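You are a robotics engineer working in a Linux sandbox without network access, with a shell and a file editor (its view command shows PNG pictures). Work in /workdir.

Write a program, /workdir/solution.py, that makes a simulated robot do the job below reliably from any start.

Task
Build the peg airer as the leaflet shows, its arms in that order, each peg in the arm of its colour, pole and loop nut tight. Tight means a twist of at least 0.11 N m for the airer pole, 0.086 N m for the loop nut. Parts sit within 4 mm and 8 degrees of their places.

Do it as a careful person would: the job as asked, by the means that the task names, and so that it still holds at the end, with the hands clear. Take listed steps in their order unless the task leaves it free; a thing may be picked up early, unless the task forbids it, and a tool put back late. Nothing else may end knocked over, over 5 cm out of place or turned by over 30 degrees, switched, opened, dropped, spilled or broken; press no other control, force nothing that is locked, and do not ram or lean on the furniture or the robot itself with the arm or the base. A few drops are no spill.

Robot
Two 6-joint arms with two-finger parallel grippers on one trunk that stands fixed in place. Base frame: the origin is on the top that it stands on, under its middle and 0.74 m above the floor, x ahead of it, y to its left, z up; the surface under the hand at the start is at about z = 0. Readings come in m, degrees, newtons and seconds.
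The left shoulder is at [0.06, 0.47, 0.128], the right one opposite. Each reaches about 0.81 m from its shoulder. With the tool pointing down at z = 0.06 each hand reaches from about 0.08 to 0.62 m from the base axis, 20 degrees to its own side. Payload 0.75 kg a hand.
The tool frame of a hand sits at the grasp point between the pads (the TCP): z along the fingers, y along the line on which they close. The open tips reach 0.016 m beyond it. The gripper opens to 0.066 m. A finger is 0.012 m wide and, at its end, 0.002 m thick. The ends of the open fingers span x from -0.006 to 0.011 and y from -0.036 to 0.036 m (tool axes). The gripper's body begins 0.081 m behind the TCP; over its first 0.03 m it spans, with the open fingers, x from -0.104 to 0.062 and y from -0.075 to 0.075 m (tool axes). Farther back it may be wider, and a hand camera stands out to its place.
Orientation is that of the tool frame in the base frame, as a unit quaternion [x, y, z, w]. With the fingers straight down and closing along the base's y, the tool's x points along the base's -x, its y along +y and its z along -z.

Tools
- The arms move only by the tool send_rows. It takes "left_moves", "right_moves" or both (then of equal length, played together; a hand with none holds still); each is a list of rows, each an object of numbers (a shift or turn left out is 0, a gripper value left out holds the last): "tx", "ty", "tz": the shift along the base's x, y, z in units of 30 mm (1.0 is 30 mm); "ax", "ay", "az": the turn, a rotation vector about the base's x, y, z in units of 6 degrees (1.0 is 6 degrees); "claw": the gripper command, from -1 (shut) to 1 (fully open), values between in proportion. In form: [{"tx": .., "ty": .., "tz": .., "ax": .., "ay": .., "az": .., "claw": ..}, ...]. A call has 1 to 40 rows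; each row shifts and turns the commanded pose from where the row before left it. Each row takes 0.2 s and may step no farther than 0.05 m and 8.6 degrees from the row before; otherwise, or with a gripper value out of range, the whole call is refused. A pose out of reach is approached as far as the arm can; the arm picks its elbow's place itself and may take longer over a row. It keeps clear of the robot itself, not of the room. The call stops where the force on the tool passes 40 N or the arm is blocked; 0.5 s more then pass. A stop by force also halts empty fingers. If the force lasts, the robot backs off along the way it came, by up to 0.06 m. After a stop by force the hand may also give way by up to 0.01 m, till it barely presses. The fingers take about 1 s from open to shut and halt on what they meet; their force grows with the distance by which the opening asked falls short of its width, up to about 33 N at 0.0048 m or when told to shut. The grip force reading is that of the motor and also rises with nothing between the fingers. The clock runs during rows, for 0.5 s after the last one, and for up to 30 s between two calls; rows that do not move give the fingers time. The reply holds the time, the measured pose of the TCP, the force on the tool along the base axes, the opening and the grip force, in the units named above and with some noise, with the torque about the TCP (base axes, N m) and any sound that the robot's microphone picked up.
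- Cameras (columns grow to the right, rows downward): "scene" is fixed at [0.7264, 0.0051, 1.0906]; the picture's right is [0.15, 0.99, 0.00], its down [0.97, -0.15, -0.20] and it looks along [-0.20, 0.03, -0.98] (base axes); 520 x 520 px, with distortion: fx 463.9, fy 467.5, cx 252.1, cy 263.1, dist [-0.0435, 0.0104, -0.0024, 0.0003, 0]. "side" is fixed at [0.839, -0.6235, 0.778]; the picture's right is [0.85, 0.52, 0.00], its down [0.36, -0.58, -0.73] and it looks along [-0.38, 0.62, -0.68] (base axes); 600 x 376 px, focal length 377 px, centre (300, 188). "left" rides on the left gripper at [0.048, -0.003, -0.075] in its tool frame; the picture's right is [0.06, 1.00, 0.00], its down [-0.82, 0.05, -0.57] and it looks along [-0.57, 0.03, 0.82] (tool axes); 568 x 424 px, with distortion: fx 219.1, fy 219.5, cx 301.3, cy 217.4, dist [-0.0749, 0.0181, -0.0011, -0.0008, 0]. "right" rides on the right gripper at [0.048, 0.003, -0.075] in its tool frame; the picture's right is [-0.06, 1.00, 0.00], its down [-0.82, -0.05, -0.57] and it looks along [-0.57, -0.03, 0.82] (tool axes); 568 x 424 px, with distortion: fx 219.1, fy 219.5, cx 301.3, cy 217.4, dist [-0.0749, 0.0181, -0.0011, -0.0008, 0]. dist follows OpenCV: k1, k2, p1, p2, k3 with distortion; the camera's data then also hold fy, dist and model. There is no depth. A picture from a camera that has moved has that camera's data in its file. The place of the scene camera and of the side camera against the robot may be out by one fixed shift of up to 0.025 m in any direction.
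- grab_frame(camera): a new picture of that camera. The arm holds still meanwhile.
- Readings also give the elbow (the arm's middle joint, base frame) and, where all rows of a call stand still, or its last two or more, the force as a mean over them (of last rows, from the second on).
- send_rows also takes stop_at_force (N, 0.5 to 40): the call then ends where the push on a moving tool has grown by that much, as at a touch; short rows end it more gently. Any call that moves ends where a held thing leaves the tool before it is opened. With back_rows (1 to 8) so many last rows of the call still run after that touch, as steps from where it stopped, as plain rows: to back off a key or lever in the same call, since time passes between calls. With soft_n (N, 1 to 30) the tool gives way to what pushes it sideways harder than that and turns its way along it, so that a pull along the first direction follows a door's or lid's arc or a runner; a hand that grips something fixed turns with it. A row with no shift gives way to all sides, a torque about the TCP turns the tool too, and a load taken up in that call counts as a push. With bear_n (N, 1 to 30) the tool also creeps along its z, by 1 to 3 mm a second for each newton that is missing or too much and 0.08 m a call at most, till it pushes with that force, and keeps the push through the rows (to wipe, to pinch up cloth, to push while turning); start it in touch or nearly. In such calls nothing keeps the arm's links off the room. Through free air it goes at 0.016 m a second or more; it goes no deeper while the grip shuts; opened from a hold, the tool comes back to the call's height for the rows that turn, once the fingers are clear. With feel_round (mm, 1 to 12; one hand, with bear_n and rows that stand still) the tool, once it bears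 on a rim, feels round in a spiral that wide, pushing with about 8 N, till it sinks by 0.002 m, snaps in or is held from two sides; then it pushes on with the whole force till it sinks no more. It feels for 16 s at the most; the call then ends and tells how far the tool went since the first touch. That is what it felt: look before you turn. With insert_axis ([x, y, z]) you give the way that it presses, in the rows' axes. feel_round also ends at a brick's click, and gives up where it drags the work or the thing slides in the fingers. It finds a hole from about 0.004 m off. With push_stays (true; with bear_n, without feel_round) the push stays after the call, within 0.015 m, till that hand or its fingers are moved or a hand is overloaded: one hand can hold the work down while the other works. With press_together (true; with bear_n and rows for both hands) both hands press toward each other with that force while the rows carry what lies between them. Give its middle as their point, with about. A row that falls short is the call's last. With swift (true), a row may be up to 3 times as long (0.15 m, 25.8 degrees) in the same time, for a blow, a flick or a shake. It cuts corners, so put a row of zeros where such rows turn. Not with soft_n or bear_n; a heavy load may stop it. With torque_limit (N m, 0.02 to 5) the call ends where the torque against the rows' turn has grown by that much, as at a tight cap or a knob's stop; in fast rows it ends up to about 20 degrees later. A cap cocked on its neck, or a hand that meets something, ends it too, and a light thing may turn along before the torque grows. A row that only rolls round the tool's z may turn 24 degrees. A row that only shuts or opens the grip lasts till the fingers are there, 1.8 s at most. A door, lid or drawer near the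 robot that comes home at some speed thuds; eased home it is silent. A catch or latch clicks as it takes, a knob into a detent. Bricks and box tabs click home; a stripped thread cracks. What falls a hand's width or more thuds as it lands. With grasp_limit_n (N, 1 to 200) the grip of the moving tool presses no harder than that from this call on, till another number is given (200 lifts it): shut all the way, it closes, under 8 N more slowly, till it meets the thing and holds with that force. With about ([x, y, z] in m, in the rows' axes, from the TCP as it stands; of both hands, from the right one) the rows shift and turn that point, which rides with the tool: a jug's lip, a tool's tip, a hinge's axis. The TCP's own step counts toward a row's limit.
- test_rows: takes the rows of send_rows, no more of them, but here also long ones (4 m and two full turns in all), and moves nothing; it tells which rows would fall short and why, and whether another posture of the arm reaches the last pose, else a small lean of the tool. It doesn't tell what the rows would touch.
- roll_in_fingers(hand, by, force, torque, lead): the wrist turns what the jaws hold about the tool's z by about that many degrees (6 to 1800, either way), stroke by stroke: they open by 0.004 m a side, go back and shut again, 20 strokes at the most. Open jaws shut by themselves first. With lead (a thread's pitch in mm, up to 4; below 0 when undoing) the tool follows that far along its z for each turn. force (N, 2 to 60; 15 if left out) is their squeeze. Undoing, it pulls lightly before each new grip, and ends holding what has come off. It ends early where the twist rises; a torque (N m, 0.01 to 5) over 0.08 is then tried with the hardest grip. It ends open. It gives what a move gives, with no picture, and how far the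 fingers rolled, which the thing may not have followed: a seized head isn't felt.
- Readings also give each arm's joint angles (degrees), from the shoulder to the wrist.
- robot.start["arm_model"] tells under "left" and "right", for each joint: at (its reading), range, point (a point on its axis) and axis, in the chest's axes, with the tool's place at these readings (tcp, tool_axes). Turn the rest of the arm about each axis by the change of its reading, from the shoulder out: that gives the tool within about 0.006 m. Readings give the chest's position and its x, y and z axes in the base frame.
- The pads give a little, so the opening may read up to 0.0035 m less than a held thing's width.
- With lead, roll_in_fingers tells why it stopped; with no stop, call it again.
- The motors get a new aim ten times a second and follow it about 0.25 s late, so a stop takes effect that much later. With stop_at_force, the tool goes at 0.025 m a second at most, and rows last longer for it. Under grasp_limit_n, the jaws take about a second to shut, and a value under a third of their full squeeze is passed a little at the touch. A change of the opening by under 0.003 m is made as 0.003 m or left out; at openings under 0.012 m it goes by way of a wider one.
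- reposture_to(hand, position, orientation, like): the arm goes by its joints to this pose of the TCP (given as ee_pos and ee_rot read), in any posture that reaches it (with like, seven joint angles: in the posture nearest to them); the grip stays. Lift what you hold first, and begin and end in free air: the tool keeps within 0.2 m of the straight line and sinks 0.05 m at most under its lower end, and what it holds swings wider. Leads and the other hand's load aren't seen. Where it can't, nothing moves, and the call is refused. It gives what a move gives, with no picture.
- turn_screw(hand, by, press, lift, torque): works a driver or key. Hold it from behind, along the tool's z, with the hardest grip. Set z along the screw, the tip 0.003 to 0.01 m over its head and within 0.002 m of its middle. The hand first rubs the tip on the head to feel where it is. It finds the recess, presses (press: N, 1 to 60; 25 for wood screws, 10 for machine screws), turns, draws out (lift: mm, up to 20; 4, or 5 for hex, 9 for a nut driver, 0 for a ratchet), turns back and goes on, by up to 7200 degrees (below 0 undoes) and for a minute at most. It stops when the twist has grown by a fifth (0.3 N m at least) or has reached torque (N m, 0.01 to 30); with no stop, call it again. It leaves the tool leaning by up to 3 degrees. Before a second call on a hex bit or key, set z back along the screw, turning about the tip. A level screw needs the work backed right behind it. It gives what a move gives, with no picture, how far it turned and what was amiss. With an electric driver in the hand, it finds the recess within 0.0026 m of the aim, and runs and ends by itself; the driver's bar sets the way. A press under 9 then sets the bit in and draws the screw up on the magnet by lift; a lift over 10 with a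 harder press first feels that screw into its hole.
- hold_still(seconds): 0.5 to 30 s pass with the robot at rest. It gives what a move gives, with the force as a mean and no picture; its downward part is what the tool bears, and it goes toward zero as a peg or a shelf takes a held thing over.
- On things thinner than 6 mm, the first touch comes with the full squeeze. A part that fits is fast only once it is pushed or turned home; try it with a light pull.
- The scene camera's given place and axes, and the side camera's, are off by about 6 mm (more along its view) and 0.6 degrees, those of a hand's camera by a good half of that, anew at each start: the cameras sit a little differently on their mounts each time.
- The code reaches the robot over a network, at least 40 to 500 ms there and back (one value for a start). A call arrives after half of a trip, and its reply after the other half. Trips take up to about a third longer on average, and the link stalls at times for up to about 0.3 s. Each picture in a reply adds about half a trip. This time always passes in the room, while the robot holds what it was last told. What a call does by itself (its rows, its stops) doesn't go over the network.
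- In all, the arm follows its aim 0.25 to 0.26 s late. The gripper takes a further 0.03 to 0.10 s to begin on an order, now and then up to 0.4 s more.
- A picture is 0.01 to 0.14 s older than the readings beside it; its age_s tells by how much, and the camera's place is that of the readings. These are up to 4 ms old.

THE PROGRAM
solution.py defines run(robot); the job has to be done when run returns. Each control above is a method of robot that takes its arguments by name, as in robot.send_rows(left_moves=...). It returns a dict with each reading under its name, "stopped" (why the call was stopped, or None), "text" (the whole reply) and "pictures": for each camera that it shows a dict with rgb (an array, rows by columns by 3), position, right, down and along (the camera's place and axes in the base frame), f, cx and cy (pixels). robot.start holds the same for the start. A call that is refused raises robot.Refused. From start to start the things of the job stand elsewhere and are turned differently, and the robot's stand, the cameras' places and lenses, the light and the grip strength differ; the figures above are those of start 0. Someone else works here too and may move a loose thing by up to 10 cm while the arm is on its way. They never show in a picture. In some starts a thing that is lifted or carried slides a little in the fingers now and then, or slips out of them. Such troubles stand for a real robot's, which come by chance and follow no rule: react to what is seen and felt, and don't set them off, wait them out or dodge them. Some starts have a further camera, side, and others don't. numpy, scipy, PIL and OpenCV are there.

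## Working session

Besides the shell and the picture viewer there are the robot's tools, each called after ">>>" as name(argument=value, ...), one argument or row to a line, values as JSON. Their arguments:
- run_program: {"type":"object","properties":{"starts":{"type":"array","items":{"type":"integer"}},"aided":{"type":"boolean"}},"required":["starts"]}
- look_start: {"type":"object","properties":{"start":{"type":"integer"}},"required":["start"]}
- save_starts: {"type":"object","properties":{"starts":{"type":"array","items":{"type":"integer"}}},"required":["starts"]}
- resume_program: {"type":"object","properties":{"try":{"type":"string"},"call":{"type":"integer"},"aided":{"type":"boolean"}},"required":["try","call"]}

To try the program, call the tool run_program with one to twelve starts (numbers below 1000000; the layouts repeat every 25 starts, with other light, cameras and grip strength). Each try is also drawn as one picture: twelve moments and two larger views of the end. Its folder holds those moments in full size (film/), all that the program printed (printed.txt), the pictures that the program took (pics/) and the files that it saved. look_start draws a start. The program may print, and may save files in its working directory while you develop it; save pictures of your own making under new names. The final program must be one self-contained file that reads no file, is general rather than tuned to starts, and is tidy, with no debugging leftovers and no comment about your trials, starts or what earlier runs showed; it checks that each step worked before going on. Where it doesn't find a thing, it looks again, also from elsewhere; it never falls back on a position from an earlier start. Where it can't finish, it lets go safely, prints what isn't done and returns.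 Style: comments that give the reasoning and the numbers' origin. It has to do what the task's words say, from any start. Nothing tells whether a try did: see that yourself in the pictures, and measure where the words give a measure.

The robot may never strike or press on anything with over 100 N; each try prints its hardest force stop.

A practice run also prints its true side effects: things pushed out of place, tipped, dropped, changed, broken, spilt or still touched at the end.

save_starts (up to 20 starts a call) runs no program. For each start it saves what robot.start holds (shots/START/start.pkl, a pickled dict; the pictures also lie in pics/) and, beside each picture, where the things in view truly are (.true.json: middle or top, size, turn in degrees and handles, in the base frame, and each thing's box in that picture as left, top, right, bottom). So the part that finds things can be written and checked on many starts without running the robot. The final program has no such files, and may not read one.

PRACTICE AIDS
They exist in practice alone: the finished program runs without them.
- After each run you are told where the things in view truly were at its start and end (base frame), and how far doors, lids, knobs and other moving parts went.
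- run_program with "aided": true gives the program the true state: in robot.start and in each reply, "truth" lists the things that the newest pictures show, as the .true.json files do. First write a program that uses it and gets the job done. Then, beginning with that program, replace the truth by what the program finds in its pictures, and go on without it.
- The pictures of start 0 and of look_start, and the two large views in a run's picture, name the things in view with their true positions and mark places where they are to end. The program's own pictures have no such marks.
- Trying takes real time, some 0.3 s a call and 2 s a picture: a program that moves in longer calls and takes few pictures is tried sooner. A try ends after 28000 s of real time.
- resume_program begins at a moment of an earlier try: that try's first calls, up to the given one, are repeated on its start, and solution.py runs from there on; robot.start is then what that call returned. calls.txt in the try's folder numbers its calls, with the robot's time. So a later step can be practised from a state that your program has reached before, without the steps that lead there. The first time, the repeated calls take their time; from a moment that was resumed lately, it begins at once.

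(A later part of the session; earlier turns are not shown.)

```bash
cd /workdir && cat src/g_job.py
```

```text
# ---------------------------------------------------------------- the job

SURVEY = np.array([[0, -25, 110, 0, 85, 0], [-5, 15, 72, -25, 100, -60], [-12, 18, 58, 0, 100, -130],
                   [-10, 25, 55, 35, 110, 35], [-30, 25, 55, 15, 110, 85], [-45, 15, 68, -15, 75, 40],
                   [-45, 15, 65, 15, 70, 130], [-45, 10, 55, -5, 95, 140], [-28, 12, 70, 10, 70, 150],
                   [-8, 10, 75, 0, 85, 160], [-30, 5, 78, -10, 102, 110], [-20, -35, 125, 25, 72, 70.]])
PARK = SURVEY[0]
TABLE = (0.15, -0.65), (0.8, 0.65)

# Heights of each part's origin: where it first meets the airer, where it comes to rest, and where it ends.
Seat = collections.namedtuple('Seat', 'rim floor end')
SEATS = {kind: Seat(*np.array(heights) * MM) for kind, heights in {
    'pole': (32, 23.5, 20), 'hub': (172, 110, 110), 'arm': (134, 117, 116.5), 'disc': (172, 149, 148.5),
    'nut': (172, 166, 160), 'peg': (148, 86, 83.5)}.items()}
POCKET, RING = 22.5 * MM, 127.5 * MM


def upright(T, height):
    return frame(np.r_[T[:2, 3], height], rz(bearing(T[:3, 0])))


class Job:
    def __init__(self, robot):
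        self.robot, self.scene = robot, Scene()
        self.left, self.right = self.arms = [Arm(robot, name, robot.start) for name in ('left', 'right')]
        self.trays = [Body('parts tray', 'grey'), Body('arm tray', 'grey')]
        self.foot, self.disc = Body('foot', 'slate'), Body('disc', 'slate')
        self.hub, self.pole, self.nut = [Body(kind, 'white') for kind in ('hub', 'pole', 'nut')]
        self.bars = {colour: Body('arm', colour) for colour in COLOURS}
        self.pegs = {colour: Body('peg', colour) for colour in COLOURS}

    # ------------------------------------------------------------ moving and looking

    def move(self, arm, q):
        for other in self.arms:
            if other is not arm and max(abs(other.q - PARK)[:3]) > 25:
                other.travel(self.scene.route(other, PARK))
        arm.travel(self.scene.route(arm, q))

    def look(self, arm):
        return View(arm, self.robot.grab_frame(camera=arm.name)['pictures'][arm.name])

    def survey(self):
        for arm in self.arms:
            View(arm, self.robot.start['pictures'][arm.name])
        for arm in self.arms[::-1]:
            arm.anchor()
            arm.travel([arm.q, PARK])
        views = []
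        for arm in self.arms[::-1]:
            for q in SURVEY * [-arm.sign, 1, 1, -arm.sign, 1, -arm.sign]:
                arm.travel([arm.q, q])
                views.append(self.look(arm))
        self.leaflet, self.order = read_leaflet(calibrate(self.arms, views), views)
        things = self.scene.things = [self.leaflet]
        right, left = views[:len(SURVEY)], views[len(SURVEY):]

        def locate(body, views, low, high):
            if find(body, views, things, low, high) <= 0.5:
                self.search(body)
            things.append(body)

        locate(self.foot, views, (0.25, -0.25), (0.7, 0.25))
        locate(self.trays[0], left, (0.25, 0.05), (0.78, 0.6))
        locate(self.trays[1], right, (0.25, -0.65), (0.78, 0))
        for body in (self.hub, self.pole, self.nut, self.disc):
            locate(body, left, self.trays[0].T[:2, 3] - 0.16, self.trays[0].T[:2, 3] + 0.16)
        for colour in COLOURS:
            locate(self.bars[colour], right, (0.28, -0.58), (0.7, -0.08))
            locate(self.pegs[colour], left, (0.22, 0), (0.76, 0.62))

    def search(self, body):
        """Looks for a thing that is not where it was, from the nearer arm's survey postures first."""
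        note('SEARCH', body)
        last = np.array([0.45, 0, 0]) if body.T is None else body.T[:3, 3]
        views = []
        for arm in sorted(self.arms, key=lambda arm: norm(arm.shoulder - last)):
            arm.jaws(OPEN)
            postures = SURVEY * [-arm.sign, 1, 1, -arm.sign, 1, -arm.sign]
            for q in sorted(postures, key=lambda q: norm(apply(inv(arm.camera(q)), last * [1, 1, 0]) - [0, -0.08, 0.2])):
                try:
                    self.move(arm, q)
                except Trouble:
                    continue
                views.append(self.look(arm))
                if len(views) % 4 == 0 and find(body, views, self.scene.things, *TABLE) > 0.5:
                    spy('found', body)
                    return
        raise Trouble(f'the {body} is nowhere to be seen')

    def refit(self, body, views, spread, pivot=None, reaches=(14, 8, 5, 3, 2)):
        """Corrects the body's pose from the views, if they show it; tells whether they do."""
        before = body.T
        support, n = fit(body, views, spread, self.scene.things, pivot, reaches)
        P = frame(before[:3, 3]) if pivot is None else pivot
        note('  refit', body, support, n, untwist(inv(P) @ body.T @ inv(before) @ P) / np.repeat([MM, DEG], 3))
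        if support < 0.5:
            body.T = before
        spy('', body)
        return support >= 0.5

    # ------------------------------------------------------------ taking and placing

    def take(self, arm, body, way):
        """Closes the fingers on the body. False if it was not where it was thought to be."""
        _, turn, lean, spare, slanted, grip = way
        hold = grasp(grip, grip.turns[turn], grip.leans[lean])
        planned = body.T @ hold
        arm.retreat = grip.rise * (-planned[:3, 2] if slanted else Z)
        self.move(arm, approach(arm, planned, arm.retreat)[-1])
        arm.jaws(OPEN)
        tilt = 0.3 if body.T[2, 2] > 0.99 else 3
        if not self.refit(body, [self.look(arm)], (4, 4, 0.5, tilt, tilt, 5), frame((body.T @ grip.pose)[:3, 3])):
            self.search(body)
            return False
        T = body.T @ hold
        distance, angle = apart(T, planned)
        if distance > 4 * MM or angle > 8:
            return False
        arm.jaws(grip.width + 2 * spare)
        arm.line(shifted(T, unit(arm.retreat) * 2 * MM))
        arm.settle(PAD, apply(T, PAD))
        off = apply(inv(arm.tool()) @ T, PAD) - PAD
        width = arm.jaws(0)
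        note('  grip', body, width / MM)
        if not -4.5 * MM < width - grip.width < 3 * MM:
            raise Trouble(f'the fingers missed the {body}')
        arm.load, arm.grip, arm.held = body, grip, frame(off * [1, 0, 1]) @ inv(hold)
        return True

    def withdraw(self, arm):
        T = shifted(arm.tool(), arm.retreat)
        arm.retreat = None
        arm.sink(-6 * MM)
        while arm.joints(T, 0.602) is None and apart(T, arm.tool())[0] > 5 * MM:
            T = between(arm.tool(), T, 0.8)
        arm.line(T)

    def let_go(self, arm):
        body, arm.load = arm.load, None
        body.T = arm.tool() @ arm.held
        arm.jaws(arm.grip.width + 8 * MM)
        self.withdraw(arm)

    def see_load(self, arm):
        """Measures how the load sits in the fingers, where it may have slid or swung about the pads."""
        view, body = self.look(arm), arm.load
        body.T = arm.tool(view.q) @ arm.held
        self.refit(body, [view], (2.5, 0.7, 2.5, 1, 5, 1), arm.tool(view.q) @ frame(PAD))
        arm.held = inv(arm.tool(view.q)) @ body.T
        return view

    def carry(self, arm, goal, rise):
        """Brings the load to that height over the goal, in the handiest of the turns that look alike, and returns it."""
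        body = arm.load
        goals = [goal @ frame(R=rz(turn)) for turn in range(0, 360, PERIOD[body.kind])]
        tools = [shifted(T, 6 * MM * Z) @ inv(arm.held) for T in goals]
        costs = self.scene.costs(arm, tools, [rise * Z] * len(goals), arm.grip.width + 8 * MM, lenient=True)
        if costs.min() == np.inf:
            raise Trouble(f'the {body} cannot be placed as it is held')
        self.move(arm, arm.joints(shifted(tools[costs.argmin()], rise * Z)))
        return goals[costs.argmin()]

    def put_down(self, arm, pose):
        if arm.load.kind == 'peg' and pose[2, 2] > 0.9:
            hole = inv(self.scene.rack.T) @ pose
            return self.insert(arm, self.scene.rack, lambda: self.scene.rack.T @ hole)
        pose = self.carry(arm, pose, 0.03)
        self.see_load(arm)
        arm.retreat = 0.04 * Z
        arm.line(shifted(pose, 3 * MM * Z) @ inv(arm.held))
        place = apply(pose @ inv(arm.held), PAD)
        arm.seat(PAD, place, 1, place[2], 4 * MM, -1)
        self.let_go(arm)

    def fetch(self, arm, body, goal, aside=False):
        """Gets the body into that arm's fingers in a way that suits the goal; with aside, only out of the way."""
        seat = SEATS[body.kind]
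        for _ in range(8):
            taker, way, stop = self.scene.plan(sorted(self.arms, key=lambda a: a is not arm), body, goal,
                                               seat.rim - seat.end + 0.012, aside)
            if self.take(taker, body, way):
                self.withdraw(taker)
                if stop is not None:
                    self.put_down(taker, stop)
                if stop is None or aside:
                    return
        raise Trouble(f'the {body} cannot be picked up')

    def insert(self, arm, base, place):
        """Sets the load in; place() is its goal, which hangs on the pose of the base."""
        body = arm.load
        seat = SEATS[body.kind]
        turned = inv(place()) @ self.carry(arm, place(), seat.rim - seat.end + 0.012)
        for _ in range(2):
            view = self.see_load(arm)
            self.refit(base, [view], (1.5, 1.5, 0.2, 0.1, 0.1, 3), reaches=(8, 5, 3, 2))
            goal = place() @ turned
            over = shifted(goal, (seat.rim - seat.end + 5 * MM) * Z)
            distance, angle = apart(arm.tool() @ arm.held, over)
            if distance > 5 * MM or angle > 1.5:
                arm.line(over @ inv(arm.held))
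            arm.settle(arm.held[:3, 3], over[:3, 3], 0.6 * MM, 2.5 * MM)
        arm.retreat = (max(seat.rim - seat.end + 0.015, arm.grip.rise)) * Z
        rim, floor, _ = np.array(seat) - seat.end + goal[2, 3]
        arm.seat(arm.held[:3, 3], goal[:3, 3], rim, floor, 5 * MM if body.kind == 'peg' else 7 * MM)
        self.see_load(arm)
        height = body.T[2, 3]
        if height > floor + max(3 * MM, 0.25 * (rim - floor)):
            arm.retreat = (rim - height + 0.015) * Z
            raise Trouble(f'the {body} did not go in')
        self.let_go(arm)
        body.T = shifted(goal, (seat.floor - seat.end) * Z)

    def persist(self, step, *arguments):
        """Runs a step; after a mishap it backs the hands off and runs it again."""
        for tries_left in range(5, -1, -1):
            try:
                for arm in self.arms:
                    if arm.retreat is not None:
                        if not arm.load:
                            arm.jaws(arm.width + 0.012)
                        self.withdraw(arm)
                return step(*arguments)
            except Trouble as trouble:
                note('TROUBLE', trouble)
                if not tries_left:
                    raise

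    def mount(self, arm, body, base, place):
        note('mount', body)
        if arm.load is not body:
            self.fetch(arm, body, place())
        self.insert(arm, base, place)
        arm.jaws(OPEN)
        wanted = body.T
        if not self.refit(body, [self.look(arm)], (1, 1, 3, 2, 2, 4)):
            raise Trouble(f'the {body} is not in its place')

    # ------------------------------------------------------------ the steps

    def drag_foot(self, spot):
        foot, grip = self.foot, GRIPS['foot'][0]
        stud = grip.pose[:3, 3]
        for _ in range(5):
            gap = (spot - foot.T[:3, 3]) * [1, 1, 0]
            note('drag', gap / MM)
            if norm(gap) < 4 * MM:
                return
            askew = np.sin((np.array(grip.turns) + bearing(foot.T[:3, 0]) - bearing(gap)) * DEG)[:, None] ** 2
            options = []
            for arm in self.arms:
                then = self.scene.puts(arm, foot, grip, shifted(foot.T, gap), grip.rise) + askew
                options.append((*cheapest(self.scene.picks(arm, foot, grip), then), arm))
            cost, way, arm = min(options, key=lambda option: option[0])
            if cost == np.inf:
                break
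            note('  plan', arm.name, cost, grip.leans[way[2]], askew[way[1]])
            if not self.take(arm, foot, way):
                continue
            arm.sink(-8 * MM)
            for _ in range(4):
                gap = (spot - apply(arm.tool() @ arm.held, stud)) * [1, 1, 0]
                if norm(gap) > 1.5 * MM:
                    n = int(norm(gap) / (7 * MM)) + 1
                    path = [arm.joints(shifted(arm.tool(), gap * k / n)) for k in range(1, n + 1)]
                    arm.steer([arm.aim + q - arm.q for q in path if q is not None], 2)
            self.let_go(arm)
            foot.T = shifted(upright(foot.T, 0), (apply(foot.T, stud) - foot.T[:3, 3]) * [1, 1, 0])
            arm.jaws(OPEN)
            if not self.refit(foot, [self.look(arm)], (4, 4, 0.3, 0, 0, 0)):
                self.search(foot)
        raise Trouble('the foot cannot be brought within reach of both hands')

    def make_room(self):
        things = self.scene.things
        self.scene.table = Delaunay(np.concatenate([apply(t.T, t.points) for t in things] + [[a.shoulder for a in self.arms]])[:, :2])
        spot = self.scene.work_spot(self.arms, self.leaflet, self.trays)
        note('spot', spot / MM)
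        far_ring = frame((spot + 0.15 * unit((spot - self.left.shoulder) * [1, 1, 0])) + SEATS['peg'].end * Z)
        self.scene.reserved, self.scene.rack = spot, self.trays[0]
        for peg in sorted(self.pegs.values(), key=lambda peg: -peg.T[2, 2] - norm(peg.T[:3, 3] - spot)):
            if norm((apply(peg.T, peg.points) - spot)[:, :2]).min() < 0.15:
                self.persist(self.fetch, self.left, peg, far_ring, True)
        self.persist(self.drag_foot, spot)

    def screw(self, body, stroke):
        arm, grip = self.left, GRIPS[body.kind][0]
        body.T = upright(body.T, SEATS[body.kind].end + MM)
        starts = [body.T @ grasp(grip, turn, 0) for turn in grip.turns]
        T = min(starts, key=lambda T: 999 if arm.joints(T) is None else abs(arm.joints(T)[5] + stroke / 2))
        above = next(U for lean in range(0, 60, 2) for U in [frame(T[:3, 3] + grip.rise * Z, cv2.Rodrigues(
            np.cross(unit((T[:3, 3] - arm.shoulder) * [1, 1, 0]), Z) * lean * DEG)[0] @ T[:3, :3])] if arm.joints(U, 0.598) is not None)
        self.move(arm, arm.joints(above))
        arm.jaws(grip.width + 0.022)
        arm.retreat = grip.rise * Z
        arm.line(shifted(T, 2 * MM * Z))
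        torques, axis = [0], apply(T, PAD * Z)
        tight = lambda: np.mean(torques[-2:]) > 0.26 or min(torques[-6:]) > 0.19
        for _ in range(20):
            arm.settle(PAD * Z, axis, 1 * MM, 2.5 * MM)
            if not -3.5 * MM < arm.jaws(0) - grip.width < 2 * MM:
                raise Trouble(f'the fingers missed the {body}')
            arm.sink(4 * MM)
            turned, centres = 0, []
            while turned < stroke and not tight():
                step = min(45 if torques[-1] < 0.14 else 15, stroke - turned)
                arm.roll(step)
                turned += step
                torques.append(arm.reply[arm.name + '_moment'][2])
                centres.append(apply(arm.tool(), PAD * Z))
            note('  stroke', arm.width / MM, (np.mean(centres, 0) - axis) / MM, torques[-len(centres):])
            arm.jaws(grip.width + 0.022)
            if tight():
                body.T = upright(arm.tool(), SEATS[body.kind].end)
                arm.sink(-0.01)
                arm.retreat = None
                arm.line(above @ frame(R=rz(turned)))
                return
            arm.sink(-3 * MM)
            arm.roll(-turned)
        raise Trouble(f'the {body} does not get tight')

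    def pocket(self, direction):
        """The place of an arm in the pocket that is nearest to that direction."""
        turn = direction + wrap(bearing(self.hub.T[:3, 0]) - direction, 72)
        return frame(np.r_[self.hub.T[:2, 3], SEATS['arm'].end], rz(turn)) @ frame(POCKET * X)

    def turn_hub(self, bar, by, riders):
        """Pushes the bar round clockwise with the shut fingers, 0.1 m from the pole."""
        arm = self.right
        centre = np.r_[self.hub.T[:2, 3], 0]
        start = bearing(bar.T[:3, 0])
        spots = [centre + rz(start + a) @ [0.1, 0, 0.135] for a in np.linspace(16, 6 - by, 22)]
        axes = [pointing(heading, lean) for heading in range(0, 360, 20) for lean in range(-40, 41, 10)]
        self.scene.things.remove(bar)
        costs = sum(self.scene.costs(arm, [frame(P, R) @ frame(-PAD) for R in axes], [0.04 * Z] * len(axes), 0) for P in spots[:1])
        self.scene.things = [t for t in self.scene.things if t not in riders]
        costs = costs + sum(self.scene.costs(arm, [frame(P, R) @ frame(-PAD) for R in axes], [0.04 * Z] * len(axes), 0) for P in spots[7::7])
        self.scene.things += riders
        tools = [frame(P, axes[costs.argmin()]) @ frame(-PAD) for P in spots]
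        note('turn hub', costs.min(), costs.argmin())
        self.move(arm, arm.joints(shifted(tools[0], 0.04 * Z)))
        arm.jaws(0)
        arm.retreat = 0.04 * Z
        arm.line(tools[0])
        arm.follow([arm.joints(T) for T in tools + tools[-2:-4:-1]])
        self.withdraw(arm)
        arm.jaws(OPEN)
        spin = frame(centre, rz(-by)) @ frame(-centre)
        for body in riders + [self.hub]:
            body.T = spin @ body.T

    def see_hub(self, arm, riders, views):
        """Measures how the hub is turned, and turns the arms in it along."""
        hub, before = self.hub, self.hub.T
        fits = []
        for turn in range(-24, 25, 12):
            hub.T = before @ frame(R=rz(turn))
            fits.append((fit(hub, views, (2, 2, 0.3, 0.1, 0.1, 10), [], reaches=(8, 5, 3, 2))[0], hub.T))
        support, hub.T = max(fits, key=lambda f: f[0])
        note('  hub', [round(f[0], 2) for f in fits], bearing((inv(before) @ hub.T)[:3, 0]))
        spy('', hub)
        for body in riders:
            body.T = hub.T @ inv(before) @ body.T

    def build(self):
        left, right = self.arms
        self.survey()
        spy('survey', self)
        self.make_room()
        on = lambda base, kind: lambda: upright(base.T, SEATS[kind].end)
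        self.persist(self.mount, left, self.pole, self.foot, on(self.foot, 'pole'))
        self.persist(self.screw, self.pole, 315)
        bars = [self.bars[colour] for colour in self.order]
        directions = range(240, 300, 5)
        pockets = [frame(np.r_[self.pole.T[:2, 3], SEATS['arm'].end], rz(d)) @ frame(POCKET * X) for d in directions]
        costs = [min(then.min() for _, then in self.scene.mounts(right, bars[0], T, 0.03)) for T in pockets]
        direction = directions[2 + np.argmin(np.convolve(costs, np.ones(5), 'valid'))]
        note('direction', direction, min(costs))
        self.persist(self.mount, left, self.hub, self.pole,
                     lambda: frame(np.r_[self.pole.T[:2, 3], SEATS['hub'].end], rz(direction)))
        for k, bar in enumerate(bars):
            if k:
                self.persist(self.turn_hub, bars[k - 1], 72 + wrap(bearing(bars[k - 1].T[:3, 0]) - direction), bars[:k])
                self.move(right, over_pocket)
                self.see_hub(right, bars[:k], [self.look(right)])
            self.persist(self.mount, right, bar, self.hub, lambda: self.pocket(direction))
            over_pocket = right.q
        self.persist(self.mount, left, self.disc, self.hub, on(self.hub, 'disc'))
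        self.persist(self.mount, left, self.nut, self.disc, on(self.disc, 'nut'))
        self.persist(self.screw, self.nut, 180)
        for colour in self.order:
            bar = self.bars[colour]
            self.persist(self.mount, left, self.pegs[colour], bar, lambda: upright(bar.T @ frame(RING * X), SEATS['peg'].end))
        self.move(left, PARK)


def run(robot):
    try:
        Job(robot).build()
    except Trouble as trouble:
        print('Not finished:', trouble)
```

```bash
cd /workdir && cat dev/hooks.py dev/mk.sh dev/dry.py dev/off.py dev/replay.py dev/exp_peg.py; ls runs | tail -20; ls cache | head -80 | tr '\n' ' '
```

```text
import pickle, traceback
np.set_printoptions(precision=4, suppress=True, linewidth=400)
DBG=[]; LOG=[]; REC=[]; ST={'clock':0,'truth':{},'G':np.eye(4),'pic':0}
def note(*a):
    s=' '.join(' '.join(str(np.round(x,1 if isinstance(x,np.ndarray) and abs(x).max()>1 else 2) if isinstance(x,(np.ndarray,float)) else x).split()) for x in a)
    LOG.append(f"{ST['clock']:.0f} c{len(REC)} p{ST['pic']} {s}")
MID={'arm':(.068,0,.016),'peg':(0,0,.038),'foot':(0,0,.016),'hub':(0,0,.0185),'disc':(0,0,.006),'nut':(0,0,.025),'pole':(0,0,.076),'parts tray':(0,0,.037),'arm tray':(0,0,.012)}
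def true_of(b): return next((t for n,t in ST['truth'].items() if n.endswith(b.kind) and (b.colour not in COLOURS or b.colour in n)),None)
def spy(tag,b):
    if tag=='survey':
        B=[t for t in b.scene.things if t.kind in MID and 'tray' not in t.kind and true_of(t)]
        if B:
            P=np.array([apply(t.T,MID[t.kind]) for t in B])[:,:2]; Q=np.array([true_of(t)['centre'] for t in B])[:,:2]
            p,q=P.mean(0),Q.mean(0); R=rz(np.angle(np.sum(((Q-q)@[1,1j])*np.conj((P-p)@[1,1j])))/DEG); ST['G']=frame(np.r_[q,0]-R@np.r_[p,0],R)
        return
    t=true_of(b)
    if t and t['pic']==ST['pic']: LOG[-1]+=f" | err {((apply(ST['G']@b.T,MID[b.kind])-t['centre'])/MM).round(1).tolist()} tilt {np.arccos(min(b.T[2,2],1))/DEG:.0f}/{t['tilt']}"
class Recorder:
    def __init__(s,robot): s.r=robot; s.start=robot.start; s.Refused=robot.Refused; s.first=s.strip(robot.start)
    def strip(s,r): return {**r,'pictures':{c:{k:v for k,v in p.items() if k!='rgb'} for c,p in r.get('pictures',{}).items()}}
    def __getattr__(s,n):
        def f(**k):
            r=getattr(s.r,n)(**k); REC.append((n,k,s.strip(r))); ST['clock']=r.get('clock',ST['clock'])
            if n=='grab_frame':
                ST['pic']+=1
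                for t in r.get('truth',()): ST['truth'][t['name']]=dict(t,pic=ST['pic'])
            for key in r:
                if 'sound' in key or 'heard' in key: note('SOUND',r[key])
            if ST['clock']>LIMIT: raise RuntimeError('time limit')
            return r
        return f
LIMIT=3000
plain_run=run
def run(robot):
    rec=Recorder(robot)
    try: plain_run(rec)
    except Exception: note(traceback.format_exc()); print(traceback.format_exc()[-300:])
    open('log.txt','w').write('\n'.join(LOG)+'\n'); pickle.dump((rec.first,REC),open('rec.pkl','wb'))
    print([l.split(' ',3)[3] for l in LOG if 'TROUBLE' in l][:4])
#!/bin/sh
cd /workdir; cat src/*.py dev/hooks.py > solution.py; [ -n "$1" ] && echo "LIMIT=$1" >> solution.py; python3 -c "import solution"
exec(open('/workdir/dev/off.py').read())
import traceback
spy=lambda *a:None
def steer(self,aims,rest=0,most=0): self.aim=aims[-1]; self.q=self.aim.copy(); self.reply['left_moment']=[0,0,.3]
PLAY=PLAY*0
Arm.steer=steer
def jaws(self,w):
    self.width=min(w,OPEN)
    if w==0:
        d,w=min((norm((t.T@g.pose)[:3,3]-apply(self.tool(),PAD)),g.width) for t in J.scene.things for g in GRIPS.get(t.kind,()))
        if d<.01: self.width=w
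    return self.width
Arm.jaws=jaws
def seat(self,point,place,rim,floor,*a):
    self.line(shifted(self.tool(),np.r_[place[:2],floor]-apply(self.tool(),point))); return floor
Arm.seat=seat
fit=lambda *a,**k:(1,100)
class V_: pass
def look(self,arm): v=V_(); v.q=arm.q; return v
Job.look=look; Job.see_hub=lambda *a:None
def job(run):
    global J,note
    out=[]; note=lambda *a:out.append(' '.join(str(np.round(x,2)) if isinstance(x,(np.ndarray,float)) else str(x) for x in a)) if a[0].strip() not in ('settle','refit','grip','stroke','mount','drag') else 0
    class R: start=pickle.load(open(f'runs/{run}/log.pkl','rb'))[0]
    J=Job(R); t0=time.time()
    for a,c in zip(J.arms,pickle.load(open(f'cache/{run}.pkl','rb'))[0]): a.cal=c; a.sag=np.zeros(6); a.q=a.aim=PARK.copy()
    def survey():
        W=pickle.load(open(f'cache/{run}.world','rb')); J.leaflet=Body(*W[0]); J.order=COLOURS
        J.scene.things=[J.leaflet,J.foot,J.disc,J.hub,J.pole,J.nut,*J.trays,*J.bars.values(),*J.pegs.values()]
        for b in J.scene.things: b.T=[w[2] for w in W if w[:2]==(b.kind,b.colour)][0]
    J.survey=survey
    try: J.build(); res='OK'
    except Exception as e: res='FAIL '+(str(e) if isinstance(e,Trouble) else traceback.format_exc()[-500:])
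    open(f'cache/{run}.dry','w').write('\n'.join(out))
    short=[o for o in dict.fromkeys(out) if o.startswith(('TROUBLE','direction'))]
    return f'{run[9:]} t{time.time()-t0:.0f} {res} via {sum("via" in o for o in out)} {short}'
runs=[r for r in survey_runs() if len(sys.argv)<2 or r[9:] in sys.argv[1:]]
print('\n'.join(pmap(job,runs)))
import os; os.environ['OMP_NUM_THREADS']=os.environ['OPENBLAS_NUM_THREADS']='1'
import sys,glob,time,json,itertools; sys.path.insert(0,'/workdir/dev'); os.chdir('/workdir')
for _f in sorted(glob.glob('src/*.py'))+['dev/aid.py']: exec(compile(open(_f).read(),_f,'exec'))
from mont import mont
import tr
SC=np.r_[[MM]*3,[DEG]*8,[MM]*3,[DEG]*3]
def survey_runs(): return sorted([d[5:-8] for d in glob.glob('runs/02[7-9]_*/log.pkl')],key=lambda d:int(d.split('start')[1]))
def load(run):
    S,L=pickle.load(open(f'runs/{run}/log.pkl','rb')); A={n:Arm(None,n,S) for n in ('left','right')}; V=[]; T={t['name']:t for t in S['truth']}
    rd=lambda f:cv2.imread(f)[:,:,::-1]
    for n in A: View(A[n],dict(S['pictures'][n],rgb=rd(f'runs/{run}/pics/000_{n}.png')))
    F=[f for f in sorted(glob.glob(f'runs/{run}/pics/*.png')) if '000_' not in f.split('/')[-1]]
    for f,(n,r,g) in zip(F,L):
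        A[n].read(r); v=View(A[n],dict(g['pictures'][n],rgb=rd(f))); v.truth={t['name']:t for t in g['truth']}; T.update(v.truth); V.append(v)
    return list(A.values()),V,T
def cached(run,redo=False):
    A,V,T=load(run); f=f'cache/{run}.pkl'
    if redo or not os.path.exists(f):
        P=calibrate(A,V); pickle.dump(([a.cal for a in A],P),open(f,'wb'))
    C,P=pickle.load(open(f,'rb'))
    for a,c in zip(A,C): a.cal=c
    for v in V: v.place()
    return A,V,T,P
def pmap(f,X):
    import multiprocessing as mp; cv2.setNumThreads(0)
    with mp.get_context('fork').Pool(2) as p: return p.map(f,X,1)
def bodies_from(T):
    B={}
    for n,t in T.items():
        F=frame(t['centre'][:2]+[t['foot_top_z'][0]],rz(t['yaw'])); k=n.split()[-1]; c=n.split()[0]
        if t['tilt']>5 or k=='leaflet': continue
        if k=='tray': k=n[6:]; c='grey'; F=F@frame(R=rz(-90*(k=='parts tray')))
        if k=='arm': F=F@frame([-.068,0,0])
        if k=='hub': F=F@frame(R=rz(-18))
        B[n]=Body(k,{'foot':'slate','disc':'slate','hub':'white','nut':'white','pole':'white'}.get(k,c),F)
    return B
def rigid(P,Q):
    "2D rigid transform taking P to Q"
    p,q=P[:,:2].mean(0),Q[:,:2].mean(0); a=np.angle(np.sum(((Q[:,:2]-q)@[1,1j])*np.conj((P[:,:2]-p)@[1,1j]))); R=rz(a/DEG)
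    return frame(np.r_[q,0]-R@np.r_[p,0],R)
def overlay(v,B,others=(),k=2,box=None):
    im=cv2.resize(v.rgb[:,:,::-1],None,fx=k,fy=k,interpolation=cv2.INTER_CUBIC)
    for b in B:
        for p in v.project(b.outline(v,others)[0]): cv2.circle(im,tuple(np.round(((p+.5)*k-.5)*16).astype(int).tolist()),14,(0,0,0),-1,cv2.LINE_AA,4)
    if box is not None: im=cv2.getRectSubPix(im,(box[1],box[1]),tuple(((v.project(box[0])+.5)*k).tolist()))
    return im
exec(open('/workdir/dev/off.py').read())
from pics import picfiles
def trace(run):
    "per call: dict(n,name,q,aim,T(nominal),rows,reply)"
    f,R=pickle.load(open(f'runs/{run}/rec.pkl','rb'))[:2]
    A={n:Arm(None,n,f) for n in ('left','right')}; C={n:a.nominal(a.q) for n,a in A.items()}; out=[None]
    for n,k,r in R:
        name=k.get('hand') or k.get('camera') or ('left' if 'left_moves' in k else 'right'); a=A[name]; rows=k.get(name+'_moves',[])
        if n=='reposture_to': C[name]=frame(k['position'],Rotation.from_quat(k['orientation']).as_matrix())
        for w in rows:
            g=lambda *s:np.array([w.get(x,0) for x in s]); C[name]=frame(C[name][:3,3]+g('tx','ty','tz')*.03,Rotation.from_rotvec(g('ax','ay','az')*6*DEG).as_matrix()@C[name][:3,:3])
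        if n!='grab_frame': a.read(r)
        out.append(dict(n=n,name=name,q=a.q,aim=a.joints(C[name],.6058),T=a.nominal(a.q),rows=rows,r=r,w=a.width))
    return out
def show(O,i,j):
    for k in range(i,j+1):
        o=O[k]
        if o['n']=='grab_frame': print(k,'pic'); continue
        print(k,f"{o['r']['clock']:.1f}",len(o['rows']),((o['T']-O[j]['T'])[:3,3]/MM).round(1),'dq',(o['q']-O[j]['q']).round(2)[:5],'aim-q',None if o['aim'] is None else (o['aim']-o['q']).round(2)[:5],round(o['w']/MM,1))
    print('q',O[j]['q'].round())
def views_of(run):
    "all views of a recorded run (index = picture number), with truth in the robot's calibrated frame"
    f,R=pickle.load(open(f'runs/{run}/rec.pkl','rb'))[:2]; F=picfiles(run); rd=lambda f:cv2.imread(f)[:,:,::-1]
    A={n:Arm(None,n,f) for n in ('left','right')}
    for n in A: View(A[n],dict(f['pictures'][n],rgb=rd(f'runs/{run}/pics/000_{n}.png')))
    V=[None]
    for c,(n,k,r) in enumerate(R):
        name=k.get('hand') or k.get('camera') or ('left' if 'left_moves' in k else 'right')
        if n=='grab_frame':
            v=View(A[name],dict(r['pictures'][name],rgb=rd(F[len(V)]))); v.truth={t['name']:t for t in r.get('truth',())}; v.call=c+1; v.k=len(V); V.append(v)
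        else: A[name].read(r)
    cf=f'cache/{run}.pkl'
    if not os.path.exists(cf):
        P=calibrate(list(A.values()),V[1:25]); pickle.dump(([a.cal for a in A.values()],P),open(cf,'wb'))
    for a,c in zip(A.values(),pickle.load(open(cf,'rb'))[0]): a.cal=c
    for v in V[1:]: v.place()
    return V
MID={'arm':(.068,0,.016),'peg':(0,0,.038),'foot':(0,0,.016),'hub':(0,0,.0185),'disc':(0,0,.006),'nut':(0,0,.025),'pole':(0,0,.076)}
def true_body(t,G):
    k=t['name'].split()[-1]; c={'foot':'slate','disc':'slate','hub':'white','nut':'white','pole':'white'}.get(k,t['name'].split()[0])
    if k in MID: return Body(k,c,G@frame(t['centre'],rz(t['yaw']-18*(k=='hub')))@frame(-np.array(MID[k])))
def truth_frame(run,V):
    cf=f'cache/{run}.G'
    if not os.path.exists(cf):
        T={}; [T.update(v.truth) for v in V[1:25]]; P=[];Q=[]
        for n in ('airer foot','airer hub','red airer arm','blue airer arm','loop nut'):
            b=true_body(T[n],np.eye(4)); c=b.T[:2,3]; find(b,V[1:25],[],c-.04,c+.04); P.append(T[n]['centre']); Q.append(apply(b.T,MID[b.kind]))
        pickle.dump(rigid(np.array(P),np.array(Q)),open(cf,'wb'))
    return pickle.load(open(cf,'rb'))
def full_runs(): return sorted(d[5:-8] for d in glob.glob('runs/0[3-9]*/rec.pkl'))
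def matches(v,b,others=(),k=3,size=400,centre=None):
    im=cv2.resize(v.rgb[:,:,::-1],None,fx=k,fy=k,interpolation=cv2.INTER_CUBIC)
    P,along,out,*rest=b.outline(v,others); uv=v.project(P); t=unit(v.project(P+along*1e-4)-uv); n=t[:,::-1]*[-1,1]; n*=np.sign(np.sum(n*(v.project(P+out*1e-4)-uv),1))[:,None]
    miss,worth=edge_search(v,uv,n,b.colour,*rest,2)
    for p,m,w in zip(uv,miss,worth): cv2.circle(im,tuple(np.round(((p+.5)*k-.5)*16).astype(int).tolist()),22,(0,0,0) if w<=.08 else (0,255,0) if abs(m)<1.2 else (255,0,255),-1,cv2.LINE_AA,4)
    return cv2.getRectSubPix(im,(size,size),tuple((((uv.min(0)+uv.max(0))/2+.5)*k).tolist()))

def tline(self,arm,peg,bar):
    self.look(arm); T=ST['truth']; p,b,f,h=true_of(peg),true_of(bar),T['airer foot'],T['airer hub']
    F=arm.reply.get('left_mean force',arm.reply['left_ft_force'])
    return f"peg {p['centre']} {p['tilt']} bar {b['centre'][2]} {b['foot_top_z']} {b['tilt']} {b['yaw']} hub {h['centre']} {h['tilt']} foot {f['centre']} {f['tilt']} {f['pic']==ST['pic']} F {F} {arm.reply['text'].split('clock')[0]}"
def peg_test(self,peg,bar):
    arm=self.left; place=lambda: upright(bar.T @ frame(RING * X), SEATS['peg'].end)
    bar.T=upright(bar.T,.116)
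    if arm.load is not peg: self.fetch(arm,peg,place())
    seat=SEATS['peg']
    turned = inv(place()) @ self.carry(arm, place(), seat.rim - seat.end + 0.012)
    for _ in range(2):
        view = self.see_load(arm)
        self.refit(bar, [view], (1.5, 1.5, 0.2, 0.1, 0.1, 4))
        goal = place() @ turned
        over = shifted(goal, (seat.rim - seat.end + 5 * MM) * Z)
        arm.line(over @ inv(arm.held))
        arm.settle(arm.held[:3, 3], over[:3, 3], 1.5 * MM, 3 * MM)
    arm.retreat=.08*Z
    neck=apply(arm.held,.05*Z)
    arm.seat(neck, goal[:3, 3], .148, .142, 5*MM, 4*MM)
    note('stalled',tline(self,arm,peg,bar))
    P=apply(arm.tool(),neck); D=norm((P-arm.shoulder)[:2]); F=0; aim0=arm.aim.copy(); q0=arm.q.copy()
    for k in range(22):
        here=apply(arm.tool(),neck)
        arm.steer([arm.aim+JOINT[1]*1.25*D/90/DEG+arm.joint_step((P-here)*[.7,.7,0])],2)
        note('push',round(D,2),(apply(arm.tool(),neck)-P)/MM,(arm.aim-aim0)-(arm.q-q0),tline(self,arm,peg,bar))
        if apply(arm.tool(),neck)[2]<P[2]-.018: break
    arm.steer([aim0+(arm.q-q0)],2)
    self.let_go(arm); arm.jaws(OPEN)
    note('released',tline(self,arm,peg,bar))
def build(self):
    left, right = self.arms
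    self.survey(); spy('survey', self)
    self.make_room()
    on = lambda base, kind: lambda: upright(base.T, SEATS[kind].end)
    self.persist(self.mount, left, self.pole, self.foot, on(self.foot, 'pole'))
    self.persist(self.screw, self.pole, 315)
    bars = [self.bars[colour] for colour in self.order][:2]
    direction=265
    self.persist(self.mount, left, self.hub, self.pole, lambda: frame(np.r_[self.pole.T[:2, 3], SEATS['hub'].end], rz(direction)))
    for k, bar in enumerate(bars):
        if k:
            self.persist(self.turn_hub, bars[k - 1], 72 + wrap(bearing(bars[k - 1].T[:3, 0]) - direction), bars[:k])
            self.move(right, over_pocket)
            self.see_hub(right, bars[:k], [self.look(right)])
        self.persist(self.mount, right, bar, self.hub, lambda: self.pocket(direction))
        over_pocket = right.q
    for b,base in ((self.disc,self.hub),(self.nut,self.disc)):
        self.fetch(left,b,on(base,b.kind)()); self.insert(left,base,on(base,b.kind))
    self.persist(self.screw, self.nut, 180)
    for bar in bars: self.persist(peg_test,self,self.pegs[bar.colour],bar)
Job.build=build
028_start121
028_start123
028_start124
029_start101
029_start104
029_start105
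029_start112
029_start115
029_start116
029_start118
029_start119
029_start120
029_start122
030_start0
030_start117
030_start118
031_start104
031_start107
031_start110
031_start118
027_start0.dry 027_start0.fit 027_start0.pkl 027_start0.world 027_start102.dry 027_start102.fit 027_start102.pkl 027_start102.world 027_start103.dry 027_start103.fit 027_start103.pkl 027_start103.world 027_start25.dry 027_start25.fit 027_start25.pkl 027_start25.world 028_start106.dry 028_start106.fit 028_start106.pkl 028_start106.world 028_start107.dry 028_start107.fit 028_start107.pkl 028_start107.world 028_start108.dry 028_start108.fit 028_start108.pkl 028_start108.world 028_start109.dry 028_start109.fit 028_start109.pkl 028_start109.world 028_start110.dry 028_start110.fit 028_start110.pkl 028_start110.world 028_start111.dry 028_start111.fit 028_start111.pkl 028_start111.world 028_start113.dry 028_start113.fit 028_start113.pkl 028_start113.world 028_start114.dry 028_start114.fit 028_start114.pkl 028_start114.world 028_start117.dry 028_start117.fit 028_start117.pkl 028_start117.world 028_start121.dry 028_start121.fit 028_start121.pkl 028_start121.world 028_start123.dry 028_start123.fit 028_start123.pkl 028_start123.world 028_start124.dry 028_start124.fit 028_start124.pkl 028_start124.world 029_start101.dry 029_start101.fit 029_start101.pkl 029_start101.world 029_start104.dry 029_start104.fit 029_start104.pkl 029_start104.world 029_start105.dry 029_start105.fit 029_start105.pkl 029_start105.world 029_start112.dry 029_start112.fit 029_start112.pkl 029_start112.world 
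```

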